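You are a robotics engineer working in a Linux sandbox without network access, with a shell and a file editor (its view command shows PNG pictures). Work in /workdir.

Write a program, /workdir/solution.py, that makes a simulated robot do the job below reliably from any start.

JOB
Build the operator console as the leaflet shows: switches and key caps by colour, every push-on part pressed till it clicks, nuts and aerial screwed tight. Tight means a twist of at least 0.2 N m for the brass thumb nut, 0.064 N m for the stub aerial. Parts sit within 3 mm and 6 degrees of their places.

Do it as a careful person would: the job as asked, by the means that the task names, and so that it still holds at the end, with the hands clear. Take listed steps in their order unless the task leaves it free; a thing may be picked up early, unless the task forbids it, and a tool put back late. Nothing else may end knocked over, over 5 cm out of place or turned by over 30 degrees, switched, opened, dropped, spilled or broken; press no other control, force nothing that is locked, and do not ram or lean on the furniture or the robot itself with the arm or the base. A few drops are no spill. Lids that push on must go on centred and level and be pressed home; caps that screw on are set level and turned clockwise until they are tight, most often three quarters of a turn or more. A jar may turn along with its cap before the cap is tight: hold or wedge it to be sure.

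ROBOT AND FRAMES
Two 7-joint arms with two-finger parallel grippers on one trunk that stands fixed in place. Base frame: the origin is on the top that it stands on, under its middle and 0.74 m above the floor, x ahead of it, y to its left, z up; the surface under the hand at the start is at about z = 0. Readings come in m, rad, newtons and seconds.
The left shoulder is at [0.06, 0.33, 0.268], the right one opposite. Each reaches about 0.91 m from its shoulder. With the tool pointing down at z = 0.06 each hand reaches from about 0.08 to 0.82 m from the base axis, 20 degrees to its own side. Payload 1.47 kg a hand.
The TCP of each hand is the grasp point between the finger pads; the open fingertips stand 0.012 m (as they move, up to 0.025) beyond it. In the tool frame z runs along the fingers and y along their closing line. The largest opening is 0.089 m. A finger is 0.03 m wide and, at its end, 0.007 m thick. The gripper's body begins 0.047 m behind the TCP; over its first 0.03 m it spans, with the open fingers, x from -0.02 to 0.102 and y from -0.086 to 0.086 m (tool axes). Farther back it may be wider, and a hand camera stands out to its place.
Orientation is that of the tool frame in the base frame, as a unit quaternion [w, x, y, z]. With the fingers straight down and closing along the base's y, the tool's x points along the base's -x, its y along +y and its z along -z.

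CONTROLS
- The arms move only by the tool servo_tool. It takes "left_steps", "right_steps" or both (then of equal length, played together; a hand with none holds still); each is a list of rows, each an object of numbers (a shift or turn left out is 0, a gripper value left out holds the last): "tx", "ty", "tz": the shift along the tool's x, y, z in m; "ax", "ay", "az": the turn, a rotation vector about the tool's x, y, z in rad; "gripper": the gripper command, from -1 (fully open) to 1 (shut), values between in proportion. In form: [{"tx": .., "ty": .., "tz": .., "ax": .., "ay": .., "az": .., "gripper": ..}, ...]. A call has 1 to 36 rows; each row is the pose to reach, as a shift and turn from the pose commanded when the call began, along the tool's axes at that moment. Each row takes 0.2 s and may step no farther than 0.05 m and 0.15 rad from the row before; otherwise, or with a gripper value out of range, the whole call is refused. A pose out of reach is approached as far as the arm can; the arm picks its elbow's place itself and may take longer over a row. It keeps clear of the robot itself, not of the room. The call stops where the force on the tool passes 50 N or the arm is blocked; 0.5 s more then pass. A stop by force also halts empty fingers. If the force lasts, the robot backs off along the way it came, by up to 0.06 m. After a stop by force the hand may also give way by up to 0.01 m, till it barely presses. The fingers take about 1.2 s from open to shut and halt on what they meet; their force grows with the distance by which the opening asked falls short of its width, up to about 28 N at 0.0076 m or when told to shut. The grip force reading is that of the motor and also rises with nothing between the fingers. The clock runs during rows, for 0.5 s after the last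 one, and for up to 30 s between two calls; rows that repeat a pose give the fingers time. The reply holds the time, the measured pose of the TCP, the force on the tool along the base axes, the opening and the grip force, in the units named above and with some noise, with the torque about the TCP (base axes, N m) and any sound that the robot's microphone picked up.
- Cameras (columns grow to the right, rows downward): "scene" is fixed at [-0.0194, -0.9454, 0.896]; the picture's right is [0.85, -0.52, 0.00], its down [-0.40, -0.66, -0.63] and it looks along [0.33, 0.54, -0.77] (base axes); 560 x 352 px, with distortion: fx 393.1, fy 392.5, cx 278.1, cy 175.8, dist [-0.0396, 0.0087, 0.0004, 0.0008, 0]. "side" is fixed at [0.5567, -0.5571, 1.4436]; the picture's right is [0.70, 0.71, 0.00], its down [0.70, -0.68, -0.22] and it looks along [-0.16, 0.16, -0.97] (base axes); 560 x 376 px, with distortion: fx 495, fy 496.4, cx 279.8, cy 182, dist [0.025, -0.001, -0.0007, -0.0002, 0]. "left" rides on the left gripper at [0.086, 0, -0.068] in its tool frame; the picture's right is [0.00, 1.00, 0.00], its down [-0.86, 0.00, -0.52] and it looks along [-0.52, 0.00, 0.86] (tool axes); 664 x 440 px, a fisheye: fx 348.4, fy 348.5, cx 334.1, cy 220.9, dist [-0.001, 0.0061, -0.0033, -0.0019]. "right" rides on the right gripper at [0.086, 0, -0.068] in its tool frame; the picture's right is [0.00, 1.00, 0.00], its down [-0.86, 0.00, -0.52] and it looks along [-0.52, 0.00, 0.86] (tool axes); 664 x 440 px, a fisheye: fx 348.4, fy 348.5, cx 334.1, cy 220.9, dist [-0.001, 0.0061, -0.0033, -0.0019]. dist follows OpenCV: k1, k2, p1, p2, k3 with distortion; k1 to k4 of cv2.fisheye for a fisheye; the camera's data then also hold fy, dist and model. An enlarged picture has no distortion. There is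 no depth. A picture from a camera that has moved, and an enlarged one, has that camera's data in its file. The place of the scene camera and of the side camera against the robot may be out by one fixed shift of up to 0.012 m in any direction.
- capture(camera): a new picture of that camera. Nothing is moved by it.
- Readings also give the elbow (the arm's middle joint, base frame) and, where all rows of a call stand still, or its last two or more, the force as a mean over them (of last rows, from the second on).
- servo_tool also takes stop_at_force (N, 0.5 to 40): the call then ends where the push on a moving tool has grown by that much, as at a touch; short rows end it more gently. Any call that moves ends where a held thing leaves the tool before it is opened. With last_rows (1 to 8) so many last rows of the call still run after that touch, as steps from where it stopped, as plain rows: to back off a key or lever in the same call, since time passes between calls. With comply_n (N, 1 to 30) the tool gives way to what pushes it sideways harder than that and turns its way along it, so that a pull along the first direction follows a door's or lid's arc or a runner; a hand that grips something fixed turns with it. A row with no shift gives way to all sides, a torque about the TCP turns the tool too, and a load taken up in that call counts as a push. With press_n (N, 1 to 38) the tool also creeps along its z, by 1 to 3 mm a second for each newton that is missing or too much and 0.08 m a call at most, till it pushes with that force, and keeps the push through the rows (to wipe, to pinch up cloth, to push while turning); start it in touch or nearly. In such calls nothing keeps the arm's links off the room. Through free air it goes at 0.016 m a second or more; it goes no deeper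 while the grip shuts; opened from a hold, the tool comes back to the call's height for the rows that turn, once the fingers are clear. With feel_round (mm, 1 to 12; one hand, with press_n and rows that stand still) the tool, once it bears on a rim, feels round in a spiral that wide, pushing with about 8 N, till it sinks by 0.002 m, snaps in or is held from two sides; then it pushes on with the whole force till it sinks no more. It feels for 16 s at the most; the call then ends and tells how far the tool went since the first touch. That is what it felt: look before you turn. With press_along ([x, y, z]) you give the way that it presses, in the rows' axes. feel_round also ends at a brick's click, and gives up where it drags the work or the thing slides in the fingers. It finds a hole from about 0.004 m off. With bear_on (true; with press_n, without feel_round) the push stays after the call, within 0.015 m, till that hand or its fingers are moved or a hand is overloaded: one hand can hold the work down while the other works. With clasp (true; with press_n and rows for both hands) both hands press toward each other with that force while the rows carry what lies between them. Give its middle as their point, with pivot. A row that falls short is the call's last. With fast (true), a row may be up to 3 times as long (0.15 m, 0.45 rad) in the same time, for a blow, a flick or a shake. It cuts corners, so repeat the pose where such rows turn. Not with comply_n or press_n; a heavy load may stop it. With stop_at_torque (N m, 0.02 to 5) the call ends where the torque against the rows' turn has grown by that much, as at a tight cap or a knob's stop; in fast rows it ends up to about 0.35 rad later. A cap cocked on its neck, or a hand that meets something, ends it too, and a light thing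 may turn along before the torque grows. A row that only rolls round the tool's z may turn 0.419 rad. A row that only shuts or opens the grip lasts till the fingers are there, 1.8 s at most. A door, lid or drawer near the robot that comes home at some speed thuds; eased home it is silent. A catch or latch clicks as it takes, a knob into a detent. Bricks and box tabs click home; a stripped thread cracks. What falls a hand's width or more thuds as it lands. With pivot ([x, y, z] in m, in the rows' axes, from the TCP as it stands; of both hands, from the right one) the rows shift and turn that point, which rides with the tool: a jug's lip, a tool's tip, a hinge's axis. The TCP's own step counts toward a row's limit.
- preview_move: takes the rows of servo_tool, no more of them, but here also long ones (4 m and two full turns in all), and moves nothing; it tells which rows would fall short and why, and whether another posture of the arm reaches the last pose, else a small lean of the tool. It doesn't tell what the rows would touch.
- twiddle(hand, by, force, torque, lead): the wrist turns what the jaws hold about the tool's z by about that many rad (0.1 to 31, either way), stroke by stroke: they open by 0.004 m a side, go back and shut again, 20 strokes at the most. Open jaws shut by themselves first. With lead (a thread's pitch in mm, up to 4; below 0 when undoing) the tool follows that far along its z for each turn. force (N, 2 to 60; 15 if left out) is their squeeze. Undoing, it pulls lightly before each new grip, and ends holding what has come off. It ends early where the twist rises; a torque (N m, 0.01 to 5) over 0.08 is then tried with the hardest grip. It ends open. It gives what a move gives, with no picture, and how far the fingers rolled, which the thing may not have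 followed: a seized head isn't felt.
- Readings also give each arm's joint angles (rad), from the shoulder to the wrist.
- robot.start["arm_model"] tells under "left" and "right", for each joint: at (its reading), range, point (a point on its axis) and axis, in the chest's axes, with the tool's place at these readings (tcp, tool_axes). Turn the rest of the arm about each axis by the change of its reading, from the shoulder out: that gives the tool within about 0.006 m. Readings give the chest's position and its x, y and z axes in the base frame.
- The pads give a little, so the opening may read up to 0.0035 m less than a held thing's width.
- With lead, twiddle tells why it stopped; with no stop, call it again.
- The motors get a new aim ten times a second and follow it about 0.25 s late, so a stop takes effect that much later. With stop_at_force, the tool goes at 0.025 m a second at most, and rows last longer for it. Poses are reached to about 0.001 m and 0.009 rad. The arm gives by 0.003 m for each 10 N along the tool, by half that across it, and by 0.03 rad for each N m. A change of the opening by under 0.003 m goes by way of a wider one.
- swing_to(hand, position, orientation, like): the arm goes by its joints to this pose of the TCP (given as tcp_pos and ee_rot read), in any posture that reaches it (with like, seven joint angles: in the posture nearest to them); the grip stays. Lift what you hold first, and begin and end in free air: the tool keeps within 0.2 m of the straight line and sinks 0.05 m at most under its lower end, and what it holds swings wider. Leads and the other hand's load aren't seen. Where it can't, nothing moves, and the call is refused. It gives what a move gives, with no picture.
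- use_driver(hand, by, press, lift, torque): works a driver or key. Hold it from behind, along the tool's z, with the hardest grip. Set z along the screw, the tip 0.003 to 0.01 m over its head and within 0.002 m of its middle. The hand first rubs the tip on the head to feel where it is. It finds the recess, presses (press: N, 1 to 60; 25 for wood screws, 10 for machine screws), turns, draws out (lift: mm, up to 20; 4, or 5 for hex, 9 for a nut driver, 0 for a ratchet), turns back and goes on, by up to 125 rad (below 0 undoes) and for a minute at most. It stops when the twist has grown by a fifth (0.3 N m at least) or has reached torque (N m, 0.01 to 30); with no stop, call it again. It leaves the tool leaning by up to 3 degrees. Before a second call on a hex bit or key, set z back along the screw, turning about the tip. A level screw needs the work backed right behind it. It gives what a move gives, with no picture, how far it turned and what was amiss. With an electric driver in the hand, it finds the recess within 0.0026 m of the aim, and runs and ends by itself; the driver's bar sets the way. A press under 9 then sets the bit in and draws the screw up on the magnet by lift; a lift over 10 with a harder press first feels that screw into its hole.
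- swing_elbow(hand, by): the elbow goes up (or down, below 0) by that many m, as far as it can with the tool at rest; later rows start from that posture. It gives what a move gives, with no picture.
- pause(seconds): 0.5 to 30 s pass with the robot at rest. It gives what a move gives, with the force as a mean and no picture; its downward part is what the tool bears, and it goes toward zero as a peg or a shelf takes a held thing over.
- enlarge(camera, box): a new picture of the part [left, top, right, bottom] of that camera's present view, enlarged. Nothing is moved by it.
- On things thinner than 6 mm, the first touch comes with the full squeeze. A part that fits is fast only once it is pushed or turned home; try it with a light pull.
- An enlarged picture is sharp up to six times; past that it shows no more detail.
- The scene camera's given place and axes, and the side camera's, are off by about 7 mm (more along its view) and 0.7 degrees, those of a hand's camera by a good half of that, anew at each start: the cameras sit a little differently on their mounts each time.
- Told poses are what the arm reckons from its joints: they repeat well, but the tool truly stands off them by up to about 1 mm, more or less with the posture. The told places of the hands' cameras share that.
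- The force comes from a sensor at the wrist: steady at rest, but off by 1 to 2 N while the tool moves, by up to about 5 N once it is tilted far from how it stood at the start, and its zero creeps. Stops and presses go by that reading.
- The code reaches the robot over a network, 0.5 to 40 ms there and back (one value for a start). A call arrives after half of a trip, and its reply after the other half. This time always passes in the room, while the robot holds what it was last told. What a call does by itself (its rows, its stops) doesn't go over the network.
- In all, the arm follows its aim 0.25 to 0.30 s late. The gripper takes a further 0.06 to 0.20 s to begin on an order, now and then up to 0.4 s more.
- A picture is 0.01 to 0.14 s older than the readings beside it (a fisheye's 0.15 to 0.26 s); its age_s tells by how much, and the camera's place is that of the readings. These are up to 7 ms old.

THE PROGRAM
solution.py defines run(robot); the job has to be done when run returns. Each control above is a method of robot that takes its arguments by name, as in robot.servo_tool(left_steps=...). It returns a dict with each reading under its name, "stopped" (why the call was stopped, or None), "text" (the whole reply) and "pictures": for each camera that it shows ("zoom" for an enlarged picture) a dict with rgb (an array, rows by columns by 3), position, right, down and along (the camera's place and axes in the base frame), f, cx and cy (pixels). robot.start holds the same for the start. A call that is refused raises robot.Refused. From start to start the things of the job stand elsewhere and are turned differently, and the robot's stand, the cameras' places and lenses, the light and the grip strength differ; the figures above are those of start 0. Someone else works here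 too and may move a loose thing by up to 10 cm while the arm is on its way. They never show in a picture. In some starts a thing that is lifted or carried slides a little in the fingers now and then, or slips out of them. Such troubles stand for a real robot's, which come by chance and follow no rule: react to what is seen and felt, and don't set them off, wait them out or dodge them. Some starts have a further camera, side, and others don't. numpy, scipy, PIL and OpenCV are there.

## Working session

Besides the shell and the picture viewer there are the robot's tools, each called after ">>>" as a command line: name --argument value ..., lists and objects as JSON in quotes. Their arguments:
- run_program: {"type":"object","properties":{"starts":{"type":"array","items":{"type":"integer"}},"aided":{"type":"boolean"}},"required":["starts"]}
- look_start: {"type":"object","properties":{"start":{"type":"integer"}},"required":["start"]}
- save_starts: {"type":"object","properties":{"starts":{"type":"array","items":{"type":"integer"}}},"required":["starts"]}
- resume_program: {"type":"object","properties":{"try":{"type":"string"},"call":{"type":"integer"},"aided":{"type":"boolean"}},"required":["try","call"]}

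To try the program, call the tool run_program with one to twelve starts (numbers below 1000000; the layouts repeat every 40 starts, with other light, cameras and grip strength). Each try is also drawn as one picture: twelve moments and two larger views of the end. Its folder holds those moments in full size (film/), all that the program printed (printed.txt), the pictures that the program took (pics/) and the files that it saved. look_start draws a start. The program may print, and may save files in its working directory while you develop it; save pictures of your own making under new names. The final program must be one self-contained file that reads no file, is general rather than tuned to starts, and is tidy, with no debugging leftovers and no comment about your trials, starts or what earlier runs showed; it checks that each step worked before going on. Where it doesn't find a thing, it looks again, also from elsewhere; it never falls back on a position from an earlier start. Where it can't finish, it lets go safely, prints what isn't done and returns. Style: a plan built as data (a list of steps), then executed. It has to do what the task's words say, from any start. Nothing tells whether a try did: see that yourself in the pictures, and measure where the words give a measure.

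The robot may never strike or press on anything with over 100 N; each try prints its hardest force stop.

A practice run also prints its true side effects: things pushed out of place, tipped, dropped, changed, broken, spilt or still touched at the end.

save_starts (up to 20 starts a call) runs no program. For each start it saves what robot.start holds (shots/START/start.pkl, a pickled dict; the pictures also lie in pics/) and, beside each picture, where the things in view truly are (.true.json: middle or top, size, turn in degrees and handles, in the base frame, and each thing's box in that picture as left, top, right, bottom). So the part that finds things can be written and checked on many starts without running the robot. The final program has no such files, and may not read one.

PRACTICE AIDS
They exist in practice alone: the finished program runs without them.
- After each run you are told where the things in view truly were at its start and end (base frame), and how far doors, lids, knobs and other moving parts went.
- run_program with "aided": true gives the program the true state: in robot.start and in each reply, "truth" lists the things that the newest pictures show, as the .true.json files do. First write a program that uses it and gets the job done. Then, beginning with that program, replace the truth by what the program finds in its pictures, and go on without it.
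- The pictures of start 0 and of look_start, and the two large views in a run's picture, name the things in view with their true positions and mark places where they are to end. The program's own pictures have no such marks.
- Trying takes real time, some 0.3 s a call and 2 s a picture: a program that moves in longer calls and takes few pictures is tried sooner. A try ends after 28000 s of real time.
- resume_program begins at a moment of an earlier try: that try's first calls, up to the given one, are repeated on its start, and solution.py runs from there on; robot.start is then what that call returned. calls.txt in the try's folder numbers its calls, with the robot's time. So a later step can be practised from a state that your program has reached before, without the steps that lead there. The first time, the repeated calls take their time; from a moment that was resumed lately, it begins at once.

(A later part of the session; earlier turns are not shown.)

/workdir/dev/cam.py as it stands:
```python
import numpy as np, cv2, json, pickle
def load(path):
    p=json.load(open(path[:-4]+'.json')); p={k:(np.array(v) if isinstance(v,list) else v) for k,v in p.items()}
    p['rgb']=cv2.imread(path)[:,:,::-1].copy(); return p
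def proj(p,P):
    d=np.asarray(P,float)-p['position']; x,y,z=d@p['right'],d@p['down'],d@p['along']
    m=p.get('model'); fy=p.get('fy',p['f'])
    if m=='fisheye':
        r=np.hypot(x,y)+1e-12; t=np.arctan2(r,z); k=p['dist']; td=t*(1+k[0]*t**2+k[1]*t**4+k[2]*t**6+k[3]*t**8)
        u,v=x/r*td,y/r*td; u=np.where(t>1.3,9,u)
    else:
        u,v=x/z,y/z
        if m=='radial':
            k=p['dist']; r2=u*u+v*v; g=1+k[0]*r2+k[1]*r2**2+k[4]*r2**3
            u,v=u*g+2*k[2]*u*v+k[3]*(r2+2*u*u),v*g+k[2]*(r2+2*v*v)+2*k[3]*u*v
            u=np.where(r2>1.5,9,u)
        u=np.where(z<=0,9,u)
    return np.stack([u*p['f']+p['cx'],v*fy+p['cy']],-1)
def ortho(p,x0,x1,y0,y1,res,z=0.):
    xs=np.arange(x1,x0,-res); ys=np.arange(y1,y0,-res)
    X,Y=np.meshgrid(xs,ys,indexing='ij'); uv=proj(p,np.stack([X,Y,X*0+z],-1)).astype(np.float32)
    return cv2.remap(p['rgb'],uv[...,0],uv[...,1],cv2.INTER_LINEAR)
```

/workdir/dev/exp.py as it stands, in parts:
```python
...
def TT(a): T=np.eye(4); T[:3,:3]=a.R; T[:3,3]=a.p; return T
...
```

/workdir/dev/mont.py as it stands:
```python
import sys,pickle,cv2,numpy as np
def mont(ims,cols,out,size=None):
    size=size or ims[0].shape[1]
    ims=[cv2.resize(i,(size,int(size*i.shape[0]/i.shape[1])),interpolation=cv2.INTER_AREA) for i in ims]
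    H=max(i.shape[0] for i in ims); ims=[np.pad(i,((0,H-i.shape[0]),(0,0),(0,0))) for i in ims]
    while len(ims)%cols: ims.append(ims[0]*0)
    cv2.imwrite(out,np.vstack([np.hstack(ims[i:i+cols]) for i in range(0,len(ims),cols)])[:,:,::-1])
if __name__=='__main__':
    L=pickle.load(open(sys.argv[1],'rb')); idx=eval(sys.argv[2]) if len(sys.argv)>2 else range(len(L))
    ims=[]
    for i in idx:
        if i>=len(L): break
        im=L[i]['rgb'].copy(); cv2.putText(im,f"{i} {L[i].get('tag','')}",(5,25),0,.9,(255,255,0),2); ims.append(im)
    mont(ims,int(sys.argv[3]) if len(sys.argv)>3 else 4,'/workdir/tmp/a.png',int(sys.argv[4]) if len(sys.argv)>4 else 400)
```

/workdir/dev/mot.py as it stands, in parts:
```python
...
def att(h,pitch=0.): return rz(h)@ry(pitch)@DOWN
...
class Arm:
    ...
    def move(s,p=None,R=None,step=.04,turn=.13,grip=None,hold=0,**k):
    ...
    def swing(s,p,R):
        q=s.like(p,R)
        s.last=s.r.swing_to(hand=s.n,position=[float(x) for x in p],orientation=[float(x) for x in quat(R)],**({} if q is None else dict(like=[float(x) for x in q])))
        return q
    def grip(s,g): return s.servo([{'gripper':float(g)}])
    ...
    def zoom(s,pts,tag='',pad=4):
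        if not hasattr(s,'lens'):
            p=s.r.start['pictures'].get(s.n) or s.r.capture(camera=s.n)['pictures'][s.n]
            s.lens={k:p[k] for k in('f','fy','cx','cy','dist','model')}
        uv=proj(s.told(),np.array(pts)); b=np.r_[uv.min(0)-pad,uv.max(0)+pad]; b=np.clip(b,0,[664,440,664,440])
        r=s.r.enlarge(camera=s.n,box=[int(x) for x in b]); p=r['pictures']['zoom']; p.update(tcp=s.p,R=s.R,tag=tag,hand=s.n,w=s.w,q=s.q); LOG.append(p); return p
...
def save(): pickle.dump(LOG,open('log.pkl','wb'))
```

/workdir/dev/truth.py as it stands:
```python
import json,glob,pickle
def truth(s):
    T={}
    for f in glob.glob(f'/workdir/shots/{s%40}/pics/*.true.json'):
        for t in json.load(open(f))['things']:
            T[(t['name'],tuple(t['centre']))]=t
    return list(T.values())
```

View /workdir/tmp/a.png

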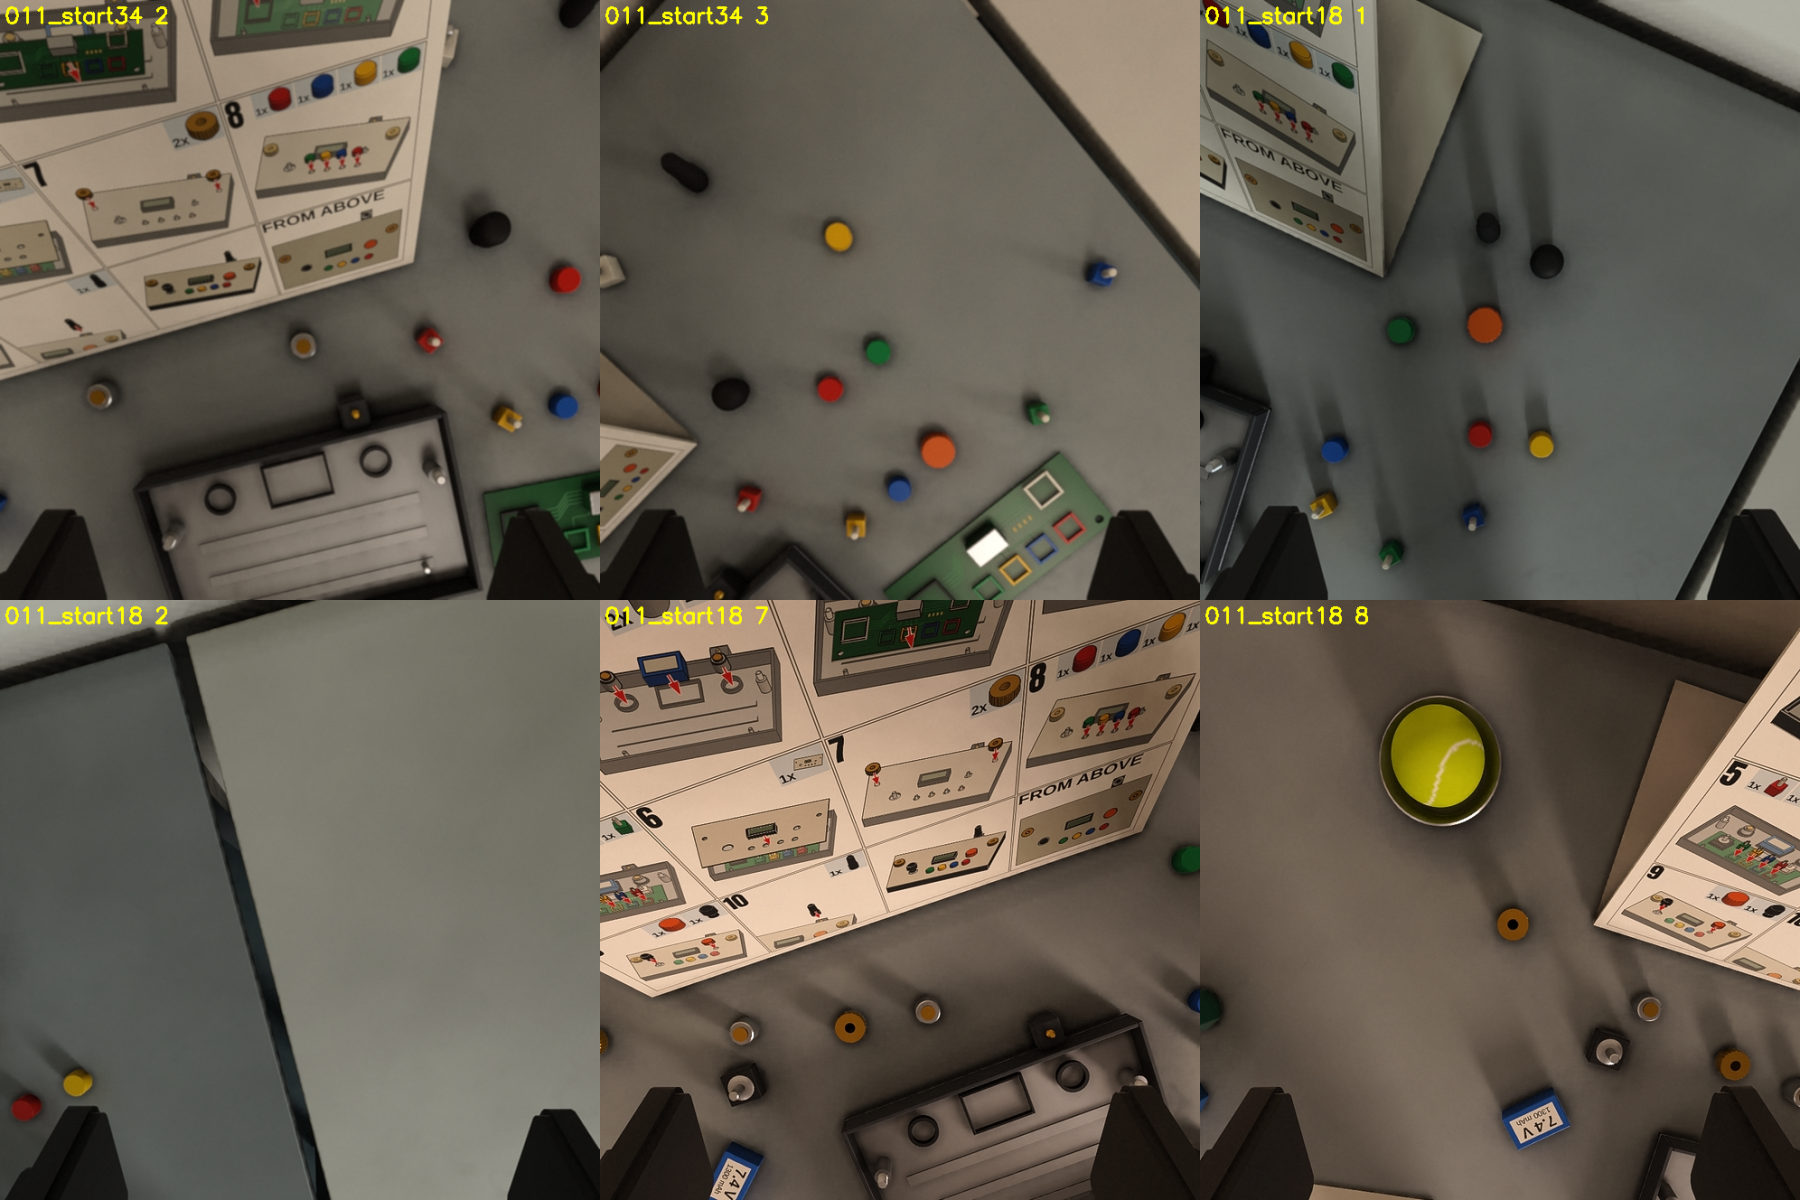

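```bash
cd /workdir; python3 - <<'E'
import sys,pickle; sys.path.insert(0,'dev')
import numpy as np
np.set_printoptions(precision=4,suppress=True)
L=pickle.load(open('runs/011_start18/log.pkl','rb'))
def ray(p,u,v):
    u*=664/600;v*=664/600
    return p['position'],p['right']*(u-p['cx'])/p['f']+p['down']*(v-p['cy'])/p['f']+p['along']
def g(p,u,v):
    o,d=ray(p,u,v); return o-d*o[2]/d[2]
A=g(L[1],185,276);B=g(L[1],282,35);C=g(L[8],394,325);D=g(L[8],475,80); print(A,B,C,D,np.linalg.norm(A-C),np.linalg.norm(A-B),np.linalg.norm(C-D))
print(g(L[7],52,396),g(L[7],543,232))
for (p,u,v,P0,P1) in((L[1],176,0,A,B),(L[8],600,30,C,D)):
    o,d=ray(p,u,v); e=(P1-P0)/np.linalg.norm(P1-P0); n=np.cross(e,[0,0,1]); t=(P0-o)@n/(d@n); X=o+t*d; print((X-P0)@e,X[2],np.degrees(np.arctan2(X[2],(X-P0)@e)))
E
python3 - <<'E'
import cv2,numpy as np
ims=[cv2.resize(cv2.imread(f'/workdir/runs/011_start{s}/film/{n}'),(840,528)) for s,n in((34,'10_29s.png'),(18,'11_30s.png'))]
cv2.imwrite('/workdir/tmp/a.png',np.hstack(ims))
E
```

```text
[ 0.5078 -0.0525  0.    ] [ 0.7004 -0.0628  0.    ] [0.5256 0.3699 0.    ] [0.7184 0.3625 0.    ] 0.42270496738420643 0.1929095243110838 0.19298589404758792
[0.5253 0.3749 0.    ] [ 0.5038 -0.0515  0.    ]
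0.10692204779102506 0.1923818963218163 60.93556154847895
0.12303737294493235 0.20857860158915323 59.46428617599451
```

View /workdir/tmp/a.png

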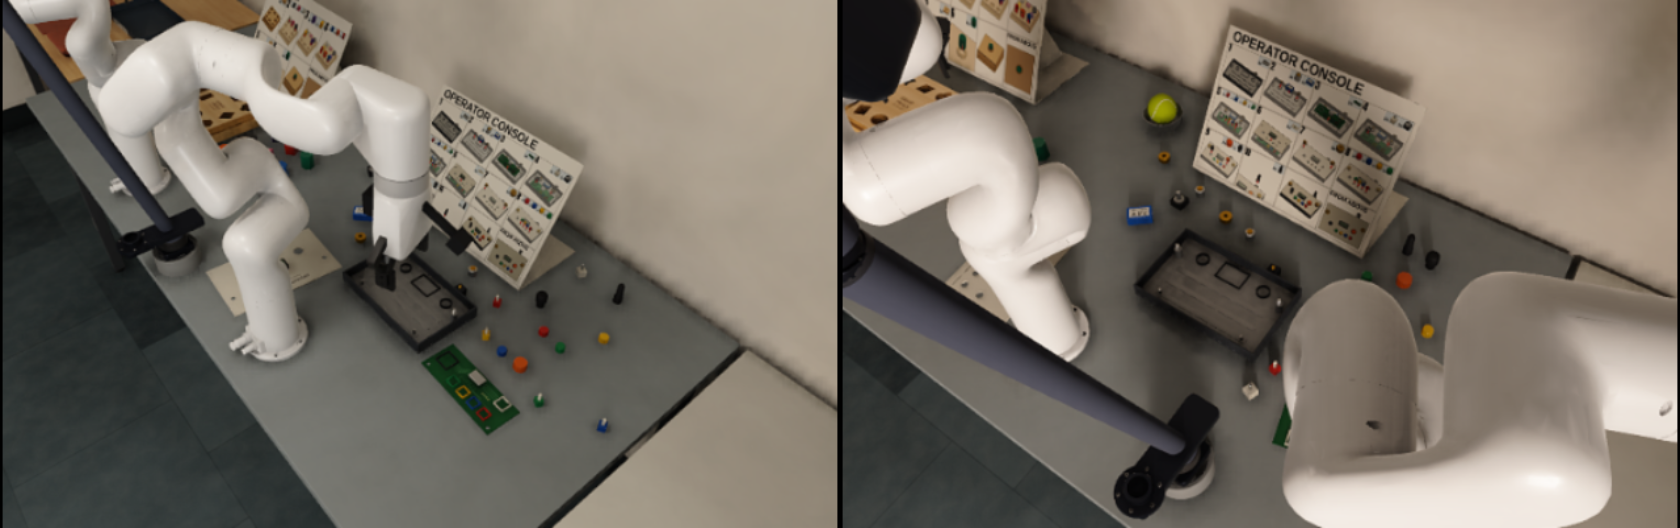

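```bash
cd /workdir; cat > solution.py <<'E'
import sys; sys.path.insert(0,'/workdir/dev')
from exp import *
def run(robot):
    L,a=Arm(robot,'left'),Arm(robot,'right')
    print(a.kin.rng.tolist())
    L.move(L.p+[0,0,.12]); L.swing([.2,.6,.36],att(1.1+np.pi))
    out=open('out.txt','w')
    def prev(pts):
        rows=[dict(zip(('tx','ty','tz','ax','ay','az'),map(float,np.r_[a.R.T@(np.array(p)-a.p),Rot.from_matrix(a.R.T@R).as_rotvec()]))) for p,R in pts]
        t=time.time(); r=robot.preview_move(right_steps=rows); return r,time.time()-t
    first=True
    for phi in (3.14,1.57,.6):
        a.swing([.4,-.33,.13],att(phi))
        for z in (.03,.12):
            for rs in ([.3,.24,.22,.2,.18,.16,.14,.12],[.5,.62,.66,.68,.70,.72,.74]):
                r,t=prev([([.06+x,-.33,z],att(phi)) for x in rs])
                if first: print({k:v for k,v in r.items() if k not in('text','pictures')}); first=False
                print(phi,z,rs,round(t,2),r['text'],file=out)
    a.swing([.4,-.33,.13],att(1.57))
    r,t=prev([([.4,-.33,.13],att(1.57-k*.25)) for k in range(1,12)]); print('turn',r['text'],file=out)
    r,t=prev([([.4,-.3,.13],att(1.57))]); print('ok',r['text'],r.keys(),file=out)
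    out.close()
    for h,g in ((np.pi,-1),(np.pi/2,-1),(np.pi,.4)):
        a.swing([.38,-.2,.15],att(h)); a.grip(g)
        L.swing([.38,.26,.22],att(-np.pi/2,-.9)); L.lens={k:robot.start['pictures']['left'][k] for k in('f','fy','cx','cy','dist','model')}
        p=L.zoom([[.38+x,-.2,z] for x in(-.2,.2) for z in(.1,.52)],f'hand {h:.1f} {g}'); p.update(other=TT(a),oq=a.q)
    save()
E
```

```text
(no output)
```

>>> run_program --starts '[0]'

```text
start 0: the program ran to its end; ended at 28 s after 32 calls; force stops 0; side effects: none; picture: runs/012_start0/film.png
truly, at the start (base frame, m): battery pack middle [0.507, -0.023, 0.01], turned -110.0 degrees; circuit board middle [0.275, -0.595, 0.009], turned -92.0 degrees; face plate middle [0.212, -0.014, 0.009], turned -23.0 degrees; rumble motor middle [0.421, -0.129, 0.011], turned -118.0 degrees; brass thumb nut middle [0.526, 0.077, 0.008], turned -148.0 degrees; rumble motor middle [0.487, -0.37, 0.011], turned 29.0 degrees; brass thumb nut middle [0.486, -0.212, 0.008], turned -102.0 degrees; joystick module middle [0.487, -0.096, 0.018], turned -63.0 degrees; joystick grip middle [0.15, -0.621, 0.019], turned 28.0 degrees; encoder module middle [0.351, -0.779, 0.017], turned -2.0 degrees; speed knob middle [0.382, -0.717, 0.008], turned 0.0 degrees; green key switch middle [0.349, -0.598, 0.016], turned -99.0 degrees; green key cap middle [0.376, -0.48, 0.007], turned -55.0 degrees; yellow key switch middle [0.415, -0.505, 0.016], turned -87.0 degrees; yellow key cap middle [0.523, -0.603, 0.007], turned -67.0 degrees; blue key switch middle [0.446, -0.604, 0.016], turned -102.0 degrees
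truly, at the end (base frame, m): battery pack middle [0.507, -0.023, 0.01], turned -110.0 degrees; circuit board middle [0.275, -0.595, 0.009], turned -92.0 degrees; face plate middle [0.212, -0.014, 0.009], turned -23.0 degrees; rumble motor middle [0.421, -0.129, 0.011], turned -118.0 degrees; brass thumb nut middle [0.526, 0.077, 0.008], turned -148.0 degrees; rumble motor middle [0.487, -0.37, 0.011], turned 29.0 degrees; brass thumb nut middle [0.486, -0.212, 0.008], turned -102.0 degrees; joystick module middle [0.487, -0.096, 0.018], turned -63.0 degrees; joystick grip middle [0.15, -0.621, 0.019], turned 28.0 degrees; encoder module middle [0.351, -0.779, 0.017], turned -2.0 degrees; speed knob middle [0.382, -0.717, 0.008], turned 0.0 degrees; green key switch middle [0.349, -0.598, 0.016], turned -99.0 degrees; green key cap middle [0.376, -0.48, 0.007], turned -55.0 degrees; yellow key switch middle [0.415, -0.505, 0.016], turned -87.0 degrees; yellow key cap middle [0.523, -0.603, 0.007], turned -67.0 degrees; blue key switch middle [0.446, -0.604, 0.016], turned -102.0 degrees
[[-3.05433, 3.05433], [-2.02458, 2.05949], [-3.05433, 3.05433], [-0.05236, 3.15905], [-3.05433, 3.05433], [-1.65806, 3.10669], [-3.05433, 3.05433]]
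{'stopped': None, 'right hand would fall short': 'row 6, 7, 8 (row 6: joint 4 at its end (1 is at the shoulder); short by 0.02 m and 0.0 rad; no clear posture reaches the last pose from here; it does with the tool turned by [0.0, 0.262, 0.0] rad about the base axes)'}
```

```bash
cd /workdir; cut -c1-260 runs/012_start0/out.txt; python3 - <<'E'
import sys,pickle; sys.path.insert(0,'dev')
import numpy as np,cv2
from cam import proj
from mont import mont
L=pickle.load(open('runs/012_start0/log.pkl','rb')); ims=[]
for p in L:
    # ortho on plane y=-0.2
    xs=np.arange(.6,.14,-.0007); zs=np.arange(.55,.1,-.0007); Z,X=np.meshgrid(zs,xs,indexing='ij')
    uv=proj(p,np.stack([X,X*0-.2,Z],-1)).astype(np.float32); im=cv2.remap(p['rgb'],uv[...,0],uv[...,1],cv2.INTER_LINEAR)
    for k in range(-4,5):
        u=int((.6-.38-k*.05)/.0007); cv2.line(im,(u,0),(u,im.shape[0]),(255,0,255) if k==0 else (0,200,255),1)
    for k in range(0,8):
        v=int((.55-.15-k*.05)/.0007); cv2.line(im,(0,v),(im.shape[1],v),(255,0,255) if k==0 else (0,200,255),1)
    ims.append(im)
mont(ims,3,'tmp/a.png')
E
```

```text
3.14 0.03 [0.3, 0.24, 0.22, 0.2, 0.18, 0.16, 0.14, 0.12] 0.95 right hand would fall short: row 6, 7, 8 (row 6: joint 4 at its end (1 is at the shoulder); short by 0.02 m and 0.0 rad; no clear posture reaches the last pose from here; it does with the tool turne
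3.14 0.03 [0.5, 0.62, 0.66, 0.68, 0.7, 0.72, 0.74] 0.4 right hand would fall short: row 7 (row 7: the arm is stretched; short by 0.015 m and 0.0 rad; no clear posture reaches the last pose from here; it does with the tool turned by [0.0, -0.262, 0.0] rad about
3.14 0.12 [0.3, 0.24, 0.22, 0.2, 0.18, 0.16, 0.14, 0.12] 0.28 right hand would fall short: row 8 (row 8: the arm would meet the robot's body; short by 0.005 m and 0.0 rad; another posture of the arm reaches the last pose)
3.14 0.12 [0.5, 0.62, 0.66, 0.68, 0.7, 0.72, 0.74] 0.44 right hand would fall short: row 6, 7 (row 6: the arm is stretched; short by 0.004 m and 0.0 rad; no clear posture reaches the last pose from here; it does with the tool turned by [0.367, -0.367, 0.0] rad
1.57 0.03 [0.3, 0.24, 0.22, 0.2, 0.18, 0.16, 0.14, 0.12] 0.32 right hand would fall short: row 6, 7, 8 (row 6: joint 4 at its end (1 is at the shoulder); short by 0.02 m and 0.0 rad; no clear posture reaches the last pose from here)
1.57 0.03 [0.5, 0.62, 0.66, 0.68, 0.7, 0.72, 0.74] 0.42 right hand would fall short: row 7 (row 7: the arm is stretched; short by 0.015 m and 0.0 rad; no clear posture reaches the last pose from here; it does with the tool turned by [0.0, -0.262, 0.0] rad abou
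1.57 0.12 [0.3, 0.24, 0.22, 0.2, 0.18, 0.16, 0.14, 0.12] 0.3 right hand would fall short: row 7, 8 (row 7: the arm would meet the robot's body; short by 0.02 m and 0.0 rad; no clear posture reaches the last pose from here)
1.57 0.12 [0.5, 0.62, 0.66, 0.68, 0.7, 0.72, 0.74] 0.42 right hand would fall short: row 7 (row 7: the arm is stretched; short by 0.022 m and 0.0 rad; no clear posture reaches the last pose from here; it does with the tool turned by [0.0, -0.524, 0.0] rad abou
0.6 0.03 [0.3, 0.24, 0.22, 0.2, 0.18, 0.16, 0.14, 0.12] 0.29 right hand would fall short: row 4, 5, 6, 7, 8 (row 4: joint 4 at its end (1 is at the shoulder); short by 0.008 m and 0.0 rad; no clear posture reaches the last pose from here; it does with the tool
0.6 0.03 [0.5, 0.62, 0.66, 0.68, 0.7, 0.72, 0.74] 0.4 right hand would fall short: row 7 (row 7: the arm is stretched; short by 0.015 m and 0.0 rad; no clear posture reaches the last pose from here; it does with the tool turned by [0.297, -0.436, 0.0] rad abou
0.6 0.12 [0.3, 0.24, 0.22, 0.2, 0.18, 0.16, 0.14, 0.12] 0.26 right hand would fall short: row 7, 8 (row 7: the arm would meet the robot's body; short by 0.019 m and 0.0 rad; no clear posture reaches the last pose from here; it does with the tool turned by [0.0
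0.6 0.12 [0.5, 0.62, 0.66, 0.68, 0.7, 0.72, 0.74] 0.38 right hand would fall short: row 7 (row 7: the arm is stretched; short by 0.022 m and 0.0 rad; no clear posture reaches the last pose from here; it does with the tool turned by [0.297, -0.436, 0.0] rad abo
turn right hand would fall short: row 11 (row 11: joint 2, 7 at its end (1 is at the shoulder); short by 0.001 m and 0.209 rad; another posture of the arm reaches the last pose)
ok every row is in reach dict_keys(['stopped', 'text', 'every row is in reach', 'pictures'])
```

View /workdir/tmp/a.png

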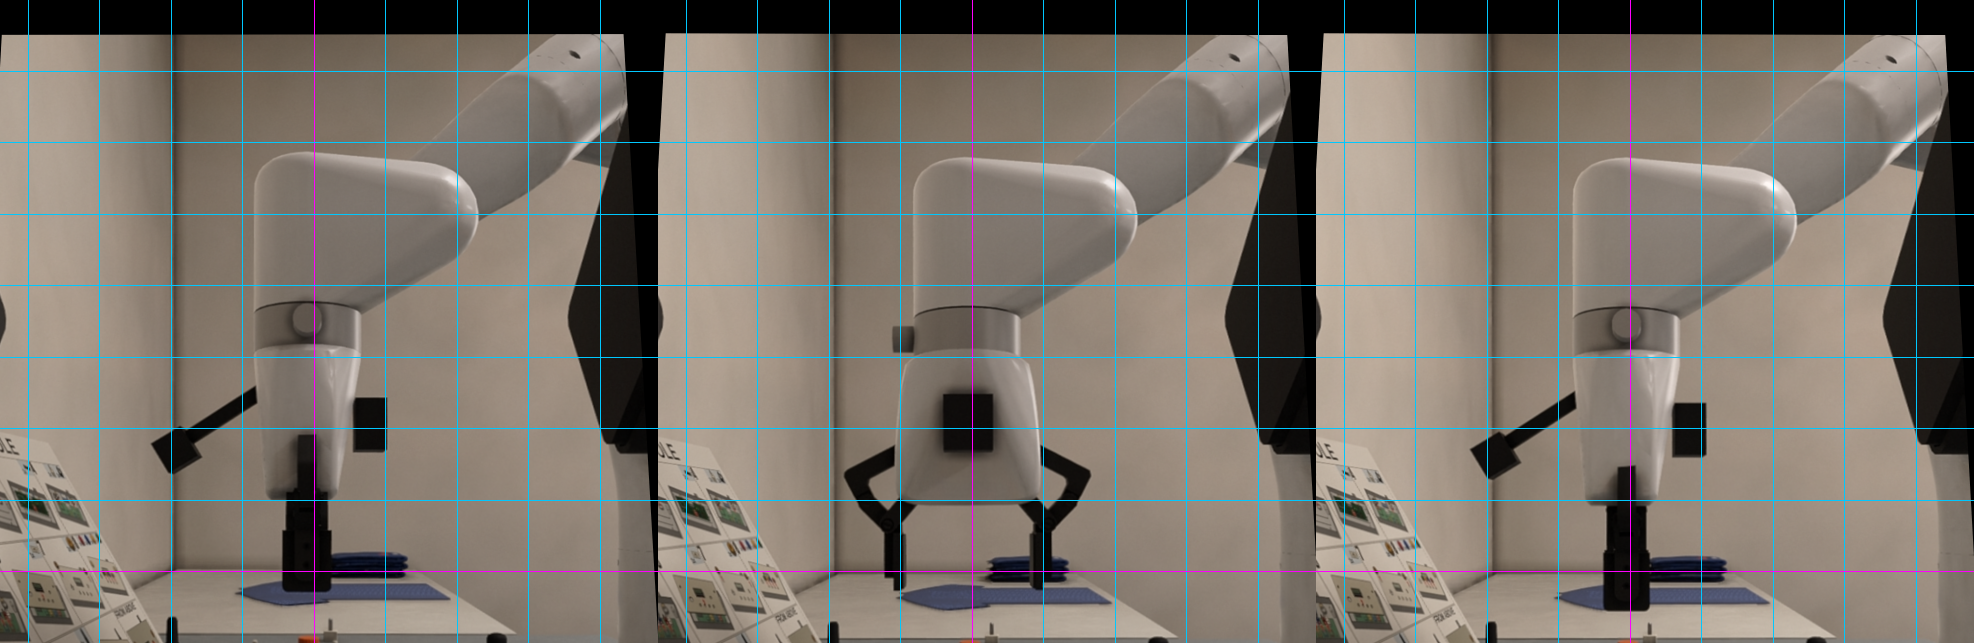

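```bash
mkdir -p /workdir/src; cd /workdir/src; cat > a_shapes.py <<'E'
"""Builds the operator console.

The hand cameras survey the bench, and every part is recognised and measured by matching a
simple solid model of it to the pictures. PLAN lists the leaflet's steps; each is carried out
by the hand that reaches best, and is checked by sight, touch and sound before the next one.
Lengths are in metres, except in the tables of shapes and steps, which are in millimetres.
"""
from dataclasses import dataclass

import cv2
import numpy as np
from numpy.linalg import inv, norm
from scipy.spatial.transform import Rotation

MM = 0.001
QUARTER = np.pi / 2


# ------------------------------------------------------------------------------ geometry

def wrap(angle):
    return (angle + np.pi) % (2 * np.pi) - np.pi


def nudge(step):
    """The transform of a shift and a rotation vector."""
    out = np.eye(4)
    out[:3, 3] = step[:3]
    out[:3, :3] = Rotation.from_rotvec(step[3:]).as_matrix()
    return out


def step_of(transform):
    return np.r_[transform[:3, 3], Rotation.from_matrix(transform[:3, :3]).as_rotvec()]


def pose(x, y, z=0.0, yaw=0.0):
    return nudge(np.array([x, y, z, 0, 0, yaw]))


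def yaw_of(transform):
    return np.arctan2(transform[1, 0], transform[0, 0])


def apply(transform, points):
    return np.asarray(points) @ transform[:3, :3].T + transform[:3, 3]


class Solid:
    """An upright box (size is a pair) or cylinder (size is a diameter), given in mm.

    It may be bored through, taper to another size at its top, and lean along y.
    """

    def __init__(self, colour, heights, size, at=(0, 0), bore=None, top=None, lean=0):
        self.colour = colour
        self.round = np.ndim(size) == 0
        self.low = np.array([*at, heights[0]]) * MM
        self.high = np.array([at[0], at[1] + lean, heights[1]]) * MM
        walls = [(size, size if top is None else top)] + ([] if bore is None else [(bore, bore)])
        self.walls = [np.array([np.ones(2) * end for end in wall]) * MM / 2 for wall in walls]
        self.faces = [self.planes(wall) for wall in self.walls]

    def planes(self, wall):
        sides = 20 if self.round else 4
        angle = np.arange(sides) * 2 * np.pi / sides
        out = np.c_[np.cos(angle), np.sin(angle)]
        low, high = (out @ end[:2] + (half[0] if self.round else np.abs(out) @ half)
                     for end, half in zip((self.low, self.high), wall))
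        slope = (low - high) / (self.high[2] - self.low[2])
        normals = np.vstack([[0, 0, 1], [0, 0, -1], np.c_[out, slope]])
        offsets = np.r_[self.high[2], -self.low[2], low + slope * self.low[2]]
        length = norm(normals, axis=1)
        return normals / length[:, None], offsets / length

    def depth(self, eye, rays):
        """How far along each ray the solid begins; infinite where the ray misses it."""
        spans = []
        for normals, offsets in self.faces:
            rate = normals @ rays.T + 1e-15
            cut = (offsets - normals @ eye)[:, None] / rate
            spans.append((np.where(rate < 0, cut, -np.inf).max(0),
                          np.where(rate > 0, cut, np.inf).min(0)))
        enter, leave = spans[0]
        for into, out in spans[1:]:
            enter = np.where((into <= enter + 1e-9) & (out > enter), out + 1e-9, enter)
        return np.where((enter < leave) & (enter > 0), enter, np.inf)

    def distance(self, points):
        outer, *bore = ((normals @ points.T - offsets[:, None]) for normals, offsets in self.faces)
        return np.maximum(outer.max(0), -bore[0][2:].max(0)) if bore else outer.max(0)

    def outline(self, eye, gap):
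        """Points along the edges and silhouette lines, with the lines' directions."""
        points, directions, lines = [], [], []
        for low, high in self.walls:
            if self.round:
                count = int(np.clip(2 * np.pi * low[0] / gap, 16, 60))
                angle = np.arange(count) * 2 * np.pi / count
                out = np.c_[np.cos(angle), np.sin(angle), 0 * angle]
                points += [self.low + out * low[0], self.high + out * high[0]]
                directions += [np.cross([0, 0, 1], out)] * 2
                to_eye = eye - self.low
                radius = low[0] + (high[0] - low[0]) * to_eye[2] / (self.high[2] - self.low[2])
                if norm(to_eye[:2]) > abs(radius):
                    spread = np.arccos(radius / norm(to_eye[:2]))
                    for turn in np.arctan2(to_eye[1], to_eye[0]) + np.array([spread, -spread]):
                        out = np.array([np.cos(turn), np.sin(turn), 0])
                        lines.append((self.low + out * low[0], self.high + out * high[0]))
            else:
                signs = np.array([[1, 1, 0], [-1, 1, 0], [-1, -1, 0], [1, -1, 0]])
                foot, head = self.low + signs * [*low, 0], self.high + signs * [*high, 0]
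                for i in range(4):
                    lines += [(foot[i], foot[i - 1]), (head[i], head[i - 1]), (foot[i], head[i])]
        for start, end in lines:
            length = norm(end - start)
            count = int(min(length / gap, 40))
            if count > 1:
                points.append(np.linspace(start, end, count + 2)[1:-1])
                directions.append(np.tile((end - start) / length, (count, 1)))
        return np.vstack(points), np.vstack(directions)


def cast(scene, eye, rays):
    """For each ray: the index of the first solid of the scene that it meets (or -1), and where.

    A scene is a list of (solids, pose).
    """
    depths = [np.full(len(rays), 1e3)]
    for solids, place in scene:
        local_eye, local_rays = apply(inv(place), eye), rays @ place[:3, :3]
        depths += [solid.depth(local_eye, local_rays) for solid in solids]
    return np.argmin(depths, 0) - 1, np.min(depths, 0)


# ------------------------------------------------------------------------------ the kit

# Colours as multiples of the bench's grey.
COLOURS = dict(
    bench=(1, 1, 1), black=(.25, .23, .23), grey=(1.05, 1, 1), steel=(1.15, 1.1, 1.1),
    white=(1.5, 1.4, 1.3), cream=(1.45, 1.35, 1.22), pcb=(.15, .55, .25), lcd=(.7, .85, .6),
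    shade=(.7, .7, .7), red=(1.2, .15, .15), blue=(.2, .5, 1.1), yellow=(1.4, 1.05, .1),
    green=(.2, .8, .4), orange=(1.4, .55, .1), brass=(1.1, .7, .1), felt=(1.3, 1.3, .1))
KEYS = dict(red=64, blue=34, yellow=4, green=-26)


def mark(colour, height, size, at=(0, 0)):
    return Solid(colour, (height - .01, height + .02), size, at)


@dataclass
class Kind:
    solids: list
    turns: int = 0          # yaws in which it looks the same; 0 if it is round
    width: float = 0        # between the jaws, which close along its y
    tips: float = 0         # height of the fingertips over its foot
    hold: tuple = (0, 0)    # where the jaws take it
    large: bool = False


KINDS = {
    'shell': Kind([
        Solid('black', (3, 30.5), (260, 160), bore=(253, 153)),
        Solid('grey', (3, 8.5), (253, 153)),
        Solid('black', (8.5, 12.4), (56.6, 38.7), (0, 47), bore=(51.8, 33.8)),
        Solid('black', (3, 21.5), (20.6, 20.6), (60, 94)),
        Solid('brass', (21.5, 28.5), 5.5, (60, 94)),
        *(Solid('black', (8.5, 13.7), 27, (x, 47), bore=20.8) for x in (-68, 68)),
        *(Solid('grey', (8.5, 30.5), 14, (x, 30)) for x in (-112, 112)),
        *(Solid('grey', (30.5, 43), 8, (x, 30)) for x in (-112, 112)),
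        *(Solid('grey', (8.5, 21), 6, (x, -56)) for x in (-89, 89))], 1, large=True),
    'board': Kind([
        Solid('pcb', (0, 3), (200, 80)),
        Solid('steel', (3, 16.7), (31.8, 19.8), (0, 19)),
        Solid('black', (3, 6.6), (34.4, 34.4), (-72, 4), bore=(29.3, 29.3)),
        Solid('white', (3, 6.6), (25.3, 25.3), (68, 24), bore=(20.3, 20.3)),
        *(Solid(colour, (3, 6.6), (21.3, 21.3), (x, -18), bore=(16.3, 16.3))
          for colour, x in KEYS.items())], 1, 19.8, 6, (0, 19), True),
    'plate': Kind([
        Solid('cream', (0, 3), (260, 160)),
        Solid('black', (3, 17), (56, 27.5), (0, 6)),
        mark('lcd', 17, (48.3, 18.3), (0, 6)),
        mark('shade', 3, 22, (-72, -22)),
        mark('shade', 3, 14, (68, -2)),
        *(mark('shade', 3, 9.8, (x, 30)) for x in (-112, 112)),
        *(mark('shade', 3, 13, (x, -44)) for x in KEYS.values())], 1, 27.5, 6, (0, 6), True),
    'leaflet': Kind([Solid('white', (0, 258), (422, 194), top=(422, 44), lean=75)], 1, large=True),
    'ball': Kind([Solid('shade', (0, 25), 70, top=92), Solid('felt', (25, 58), 66, top=56),
                  Solid('felt', (58, 74), 56, top=20)], large=True),
    'clutter': Kind([Solid('shade', (0, 45), 48)]),
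    'motor': Kind([Solid('steel', (0, 18), 20), Solid('brass', (18, 22), 12)], 0, 20, 7),
    'battery': Kind([Solid('blue', (0, 18.8), (31.7, 49.7)), mark('white', 18.8, (24, 40))],
                    2, 49.7, 6.5),
    'encoder': Kind([Solid('white', (0, 15.8), (18.8, 18.8)), Solid('shade', (15.8, 33), 6)],
                    4, 18.8, 6),
    'joystick': Kind([Solid('black', (0, 15), (27.8, 27.8)), Solid('steel', (15, 17), 22.2, top=8),
                      Solid('steel', (17, 36), 7.5)], 4, 27.8, 6),
    'nut': Kind([Solid('brass', (0, 4), 20), Solid('brass', (4, 16), 25.3), mark('black', 16, 8.8)],
                0, 25.3, 5),
    'knob': Kind([Solid('orange', (0, 16), 27.8)], 0, 27.8, 4),
    'grip': Kind([Solid('black', (0, 12), 15), Solid('black', (12, 16), 15, top=23.5),
                  Solid('black', (16, 32), 23.5, top=25), Solid('black', (32, 37), 25, top=19)],
                 0, 24.5, 14),
    'aerial': Kind([Solid('black', (0, 17), 15), Solid('black', (17, 46), 13, top=11.5),
                    Solid('black', (46, 50), 11.5, top=8)], 0, 12.5, 20),
    **{f'{colour} switch': Kind([Solid(colour, (0, 15.8), (14.9, 14.9)),
                                 Solid('white', (15.8, 30.7), 6)], 4, 14.9, 6) for colour in KEYS},
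    **{f'{colour} cap': Kind([Solid(colour, (0, 11.7), 20), Solid(colour, (11.7, 13), 20, top=17.6)],
                             0, 20, 3) for colour in KEYS},
}
SMALL_PARTS = [name for name, kind in KINDS.items() if kind.width and not kind.large]


@dataclass(eq=False)
class Thing:
    name: str
    place: np.ndarray
    score: float = 1.0

    @property
    def kind(self):
        return KINDS[self.name]

    @property
    def body(self):
        return self.kind.solids, self.place

    @property
    def middle(self):
        return self.place[:3, 3]


E
cat > b_vision.py <<'E'
# ------------------------------------------------------------------------------ vision

def fingertip_reach(opening):
    """How far the fingertips stand beyond the TCP; the fingers swing on 55 mm links."""
    return np.sqrt(0.055 ** 2 - ((opening - 0.018) / 2) ** 2) - 0.030


def finger_solids(opening):
    tip, half = fingertip_reach(opening) / MM, opening / MM / 2
    return [Solid('black', (tip - back, tip - front), (31, thick), (0, side * (half + thick / 2)))
            for side in (1, -1) for front, back, thick in ((0, 16, 7.5), (16, 45, 16))]


class View:
    """An enlarged picture of a hand camera, with the camera's place corrected by its mount."""

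    def __init__(self, picture, tool, opening, lens):
        self.image = cv2.GaussianBlur(picture['rgb'].astype(np.float32), (0, 0), 0.8)
        self.focal, self.centre = picture['f'], np.array([picture['cx'], picture['cy']])
        self.lens, self.tool = lens, tool
        self.fingers = finger_solids(opening), tool

    @property
    def camera(self):
        return self.tool @ self.lens.mount

    @property
    def eye(self):
        return self.camera[:3, 3]

    def pixels(self, points):
        local = apply(inv(self.camera), points)
        return local[..., :2] / np.maximum(local[..., 2:], 1e-3) * self.focal + self.centre

    def rays(self, pixels):
        return np.c_[(pixels - self.centre) / self.focal, np.ones(len(pixels))] @ self.camera[:3, :3].T

    def colours(self, pixels):
        pixels = pixels.astype(np.float32)
        return cv2.remap(self.image, pixels[..., 0], pixels[..., 1], cv2.INTER_LINEAR,
                         borderMode=cv2.BORDER_REPLICATE) / self.lens.grey

    def sees(self, points, screens=(), border=5):
        """Which of the points lie in the picture, hidden by neither fingers nor screens."""
        pixels = self.pixels(points)
        inside = ((pixels > border) & (pixels < np.array(self.image.shape[1::-1]) - border)).all(1)
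        inside[inside] = cast([self.fingers, *screens], self.eye, points[inside] - self.eye)[1] > 1
        return inside


class Lens:
    """What is known of a hand camera: its place on the tool and how it sees the bench's grey."""
    TILT = np.radians(31.15)
    NOMINAL = np.array([[0, -np.cos(TILT), -np.sin(TILT), 0.0866], [1, 0, 0, 0],
                        [0, -np.sin(TILT), np.cos(TILT), -0.0684], [0, 0, 0, 1]])

    def __init__(self):
        self.mount = self.NOMINAL
        self.grey = np.full(3, 100.0)


def features(colours):
    """Lightness and two hue channels; a change of light mostly just shifts the first."""
    red, green, blue = np.moveaxis(np.asarray(colours), -1, 0)
    total = red + green + blue + 0.4
    return np.stack([np.log(total), 3 * (red - green) / total, 3 * (green - blue) / total],
                    -1).astype(np.float32)


def grid(middle, half, pitch, height=0.0):
    """A level square of points about a middle."""
    offsets = np.arange(-round(half / pitch), round(half / pitch) + 1) * pitch
    x, y = np.meshgrid(middle[0] + offsets, middle[1] + offsets, indexing='ij')
    return np.stack([x, y, 0 * x + height], -1)


def render(thing, eye, points, rim):
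    """The features that the thing shows from the eye, and a mask that reaches rim cells past it."""
    solids, rays = thing.kind.solids, points.reshape(-1, 3) - eye
    index, depth = cast([thing.body], eye, rays)
    tops = np.array([solid.high[2] for solid in solids] + [-np.inf])[index]
    light = np.where(eye[2] + rays[:, 2] * depth < tops - 1e-5, SIDE, 1)
    colours = np.array([COLOURS[solid.colour] for solid in solids] + [COLOURS['bench']])
    picture = (colours[index] * light[:, None]).reshape(points.shape).astype(np.float32)
    outside = (index < 0).reshape(points.shape[:2]).astype(np.uint8)
    mask = cv2.distanceTransform(outside, cv2.DIST_L2, 3) <= rim
    return features(cv2.GaussianBlur(picture, (0, 0), 0.7)), mask.astype(np.float32)
SIDE=.7

def likeness(seen, pattern, mask):
    """How well the pattern agrees with what is seen, for each shift: 1 is perfect."""
    def gather(image, kernel):
        return cv2.matchTemplate(image, kernel, cv2.TM_CCORR)

    count, weight = mask.sum(), mask[..., None]
    pattern = (pattern - (pattern * weight).sum((0, 1)) / count) * weight
    spread = gather((seen ** 2).sum(-1), mask)
    spread -= sum(gather(channel, mask) ** 2 for channel in cv2.split(seen)) / count
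    return 2 * gather(seen, pattern) / (spread + (pattern ** 2).sum())


def recognise(view, spot, names):
    """The small part that explains the picture best near a spot."""
    pitch, height, slack = 0.00125, 0.015, 8
    seen = features(view.colours(view.pixels(grid(spot, 0.035 + slack * pitch, pitch, height))))
    points, best = grid(spot, 0.035, pitch, height), Thing('clutter', pose(*spot[:2]), 0)
    for name in names:
        turns = KINDS[name].turns
        for yaw in np.arange(0, 2 * np.pi / turns - 0.01, np.pi / 10) if turns else [0]:
            scores = likeness(seen, *render(Thing(name, pose(*spot[:2], 0, yaw)), view.eye, points, 4))
            if scores.max() > best.score:
                shift = (np.array(np.unravel_index(scores.argmax(), scores.shape)) - slack) * pitch
                best = Thing(name, pose(*(spot[:2] + shift), 0, yaw), float(scores.max()))
            if scores.max() < 0.25:
                break
    return best


def striking_spots(view, middle, half):
    """Places about 15 mm over the bench where the picture stands out from its surroundings."""
    pitch = 0.002
    points = grid(middle, half, pitch, 0.015)
    colours = view.colours(view.pixels(points))
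    around = cv2.medianBlur(np.clip(colours * 100, 0, 255).astype(np.uint8), 45) / 100
    contrast = np.minimum(norm(features(colours) - features(around), axis=-1), 1.2)
    contrast = cv2.GaussianBlur(contrast, (0, 0), 3)
    peaks = (contrast > 0.2) & (contrast == cv2.dilate(contrast, np.ones((13, 13))))
    return points[peaks]


def mosaic(views, middle, half, pitch):
    """The bench from straight above, each place taken from the view that was nearest over it."""
    points = grid(middle, half, pitch, 0.005)
    colours, nearest = np.ones(points.shape, np.float32), np.full(points.shape[:2], np.inf)
    for view in views:
        away = norm(points - view.eye, axis=-1)
        use = view.sees(points.reshape(-1, 3)).reshape(away.shape) & (away < nearest)
        colours[use], nearest[use] = view.colours(view.pixels(points))[use], away[use]
    return points, features(cv2.GaussianBlur(colours, (0, 0), 0.8))


E
cd /workdir; cat > dev/load.py <<'E'
import sys,pickle,glob,types,os
sys.path.insert(0,'/workdir/dev')
import numpy as np
np.set_printoptions(precision=4,suppress=True,linewidth=160)
src=''.join(open(f).read() for f in sorted(glob.glob('/workdir/src/[a-y]_*.py')))
open('/workdir/dev/main.py','w').write(src)
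from main import *
import main
from truth import truth
def oldviews(run):
    L=pickle.load(open(f'/workdir/runs/{run}/log.pkl','rb')); lens={'left':Lens(),'right':Lens()}; V=[]
    for p in L:
        T=np.eye(4); T[:3,:3]=Rotation.from_matrix(np.c_[p['right'],p['down'],p['along']]@Lens.NOMINAL[:3,:3].T).as_matrix(); T[:3,3]=p['tcp']
        v=View(p,T,p['w'],lens[p['hand']]); v.rgb=p['rgb']; v.tag=p['tag']; V.append(v)
    for l in lens.values():
        vs=[v for v in V if v.lens is l][:2]
        if vs: l.grey=np.percentile(np.vstack([v.image[:500:4,::4].reshape(-1,3) for v in vs]),45,0)
    return V
TN={'battery pack':'battery','circuit board':'board','face plate':'plate','rumble motor':'motor','brass thumb nut':'nut','joystick module':'joystick','joystick grip':'grip','encoder module':'encoder','speed knob':'knob'}
def tr(s): return [(TN.get(t['name'],t['name'].replace(' key','')),np.array(t['centre']),np.radians(t['yaw'])) for t in truth(s)]
RUNS=[os.path.basename(r) for r in sorted(glob.glob('/workdir/runs/01[01]_start*'))]
E
cat > dev/t_small.py <<'E'
from load import *
import time
from multiprocessing import Pool
cv2.setNumThreads(1)
def one(run):
    s=int(run.split('start')[1]); V=oldviews(run); T=tr(s); out=[]; t0=time.time()
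    for i,v in enumerate(V):
        sp=striking_spots(v,v.eye,.36); sp=sp[v.sees(sp,border=20)]
        for c in sp:
            near=min(T,key=lambda t:norm(t[1][:2]-c[:2]))
            lab=near[0] if norm(near[1][:2]-c[:2])<.015 and near[0] not in('board','plate') else None
            b=recognise(v,c,SMALL_PARTS); out.append((run,i,lab,b.name,b.score,b.middle,yaw_of(b.place),near[1],c))
    return out,time.time()-t0
if __name__=='__main__':
    R=Pool(2).map(one,RUNS[:int(sys.argv[1])]); print([round(t) for o,t in R]); R=[x for o,t in R for x in o]; pickle.dump(R,open('/workdir/tmp/small.pkl','wb'))
    for n in SMALL_PARTS:
        g=[r for r in R if r[2]==n]; ok=[r[4] for r in g if r[3]==n]; bad=[(r[3],round(r[4],2)) for r in g if r[3]!=n]
        fp=sorted([round(r[4],2) for r in R if r[2] is None and r[3]==n])[::-1]
        print(n,len(g),np.percentile(ok,[0,10,50,100]).round(2) if ok else '',bad,'| other',fp[:8])
E
export OMP_NUM_THREADS=1; time python3 dev/t_small.py 4
```

```text
[22, 22, 18, 20]
motor 13 [0.65 0.68 0.72 0.78] [('aerial', 0.51)] | other [0.76, 0.75, 0.71, 0.69, 0.68, 0.6, 0.6, 0.6]
battery 2 [0.38 0.38 0.38 0.38] [('blue switch', 0.51)] | other [0.48, 0.43, 0.38, 0.37, 0.36, 0.36, 0.36, 0.35]
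encoder 9 [0.44 0.44 0.44 0.45] [('grip', 0.41), ('aerial', 0.4), ('aerial', 0.54), ('aerial', 0.53), ('joystick', 0.43), ('joystick', 0.4), ('joystick', 0.42)] | other [0.53, 0.52, 0.52, 0.52, 0.52, 0.52, 0.51, 0.5]
joystick 1  [('aerial', 0.61)] | other [0.7, 0.67, 0.66, 0.65, 0.64, 0.61, 0.58, 0.58]
nut 15 [0.66 0.69 0.77 0.87] [] | other [0.39, 0.38, 0.35, 0.33, 0.3, 0.29, 0.25]
knob 6 [0.66 0.71 0.79 0.87] [] | other [0.71, 0.71, 0.7, 0.7, 0.68, 0.66, 0.66, 0.62]
grip 11 [0.86 0.87 0.9  0.93] [] | other [0.86, 0.84, 0.81, 0.69, 0.66, 0.63, 0.62, 0.61]
aerial 0  [] | other [0.83, 0.8, 0.79, 0.74, 0.74, 0.74, 0.73, 0.73]
red switch 0  [] | other [0.9, 0.89, 0.88, 0.88, 0.87, 0.84, 0.84, 0.83]
blue switch 11 [0.73 0.74 0.75 0.85] [] | other [0.69, 0.63, 0.62, 0.61, 0.58, 0.56, 0.55, 0.52]
yellow switch 9 [0.56 0.57 0.68 0.81] [('yellow cap', 0.7)] | other [0.72, 0.4, 0.39, 0.3, 0.29, 0.22, 0.22, 0.21]
green switch 11 [0.75 0.78 0.82 0.88] [] | other [0.7, 0.66, 0.58, 0.58, 0.57, 0.56, 0.56, 0.55]
red cap 0  [] | other [0.92, 0.91, 0.91, 0.9, 0.9, 0.89, 0.89, 0.88]
blue cap 0  [] | other [0.87, 0.84, 0.83, 0.81, 0.81, 0.81, 0.78, 0.77]
yellow cap 9 [0.75 0.75 0.79 0.81] [] | other [0.67, 0.66, 0.63, 0.62, 0.44, 0.31, 0.29, 0.25]
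green cap 11 [0.63 0.71 0.88 0.91] [] | other [0.7, 0.7, 0.68, 0.65, 0.59, 0.56, 0.54, 0.53]
real	0m42.223s
user	1m18.945s
sys	0m0.274s
```

```bash
cd /workdir; cat > dev/t_patch.py <<'E'
from load import *
rows={}
for run in RUNS:
    s=int(run.split('start')[1]); V=oldviews(run)
    for n,c,yaw in tr(s):
        if n not in sys.argv[1:]: continue
        for v in V:
            if v.sees(c[None],border=40)[0]:
                rows.setdefault(n,[]).append(np.clip(v.colours(v.pixels(grid(c,.035,.0007,.015)))*120,0,255).astype(np.uint8))
ims=[]
for n in sys.argv[1:]:
    r=rows[n]; r=[r[i] for i in np.linspace(0,len(r)-1,18).astype(int)]; ims.append(np.hstack(r))
cv2.imwrite('/workdir/tmp/a.png',np.vstack(ims)[:,:,::-1])
E
python3 dev/t_patch.py motor encoder joystick battery nut knob "yellow switch" "yellow cap" "blue switch" grip
```

```text
(no output)
```

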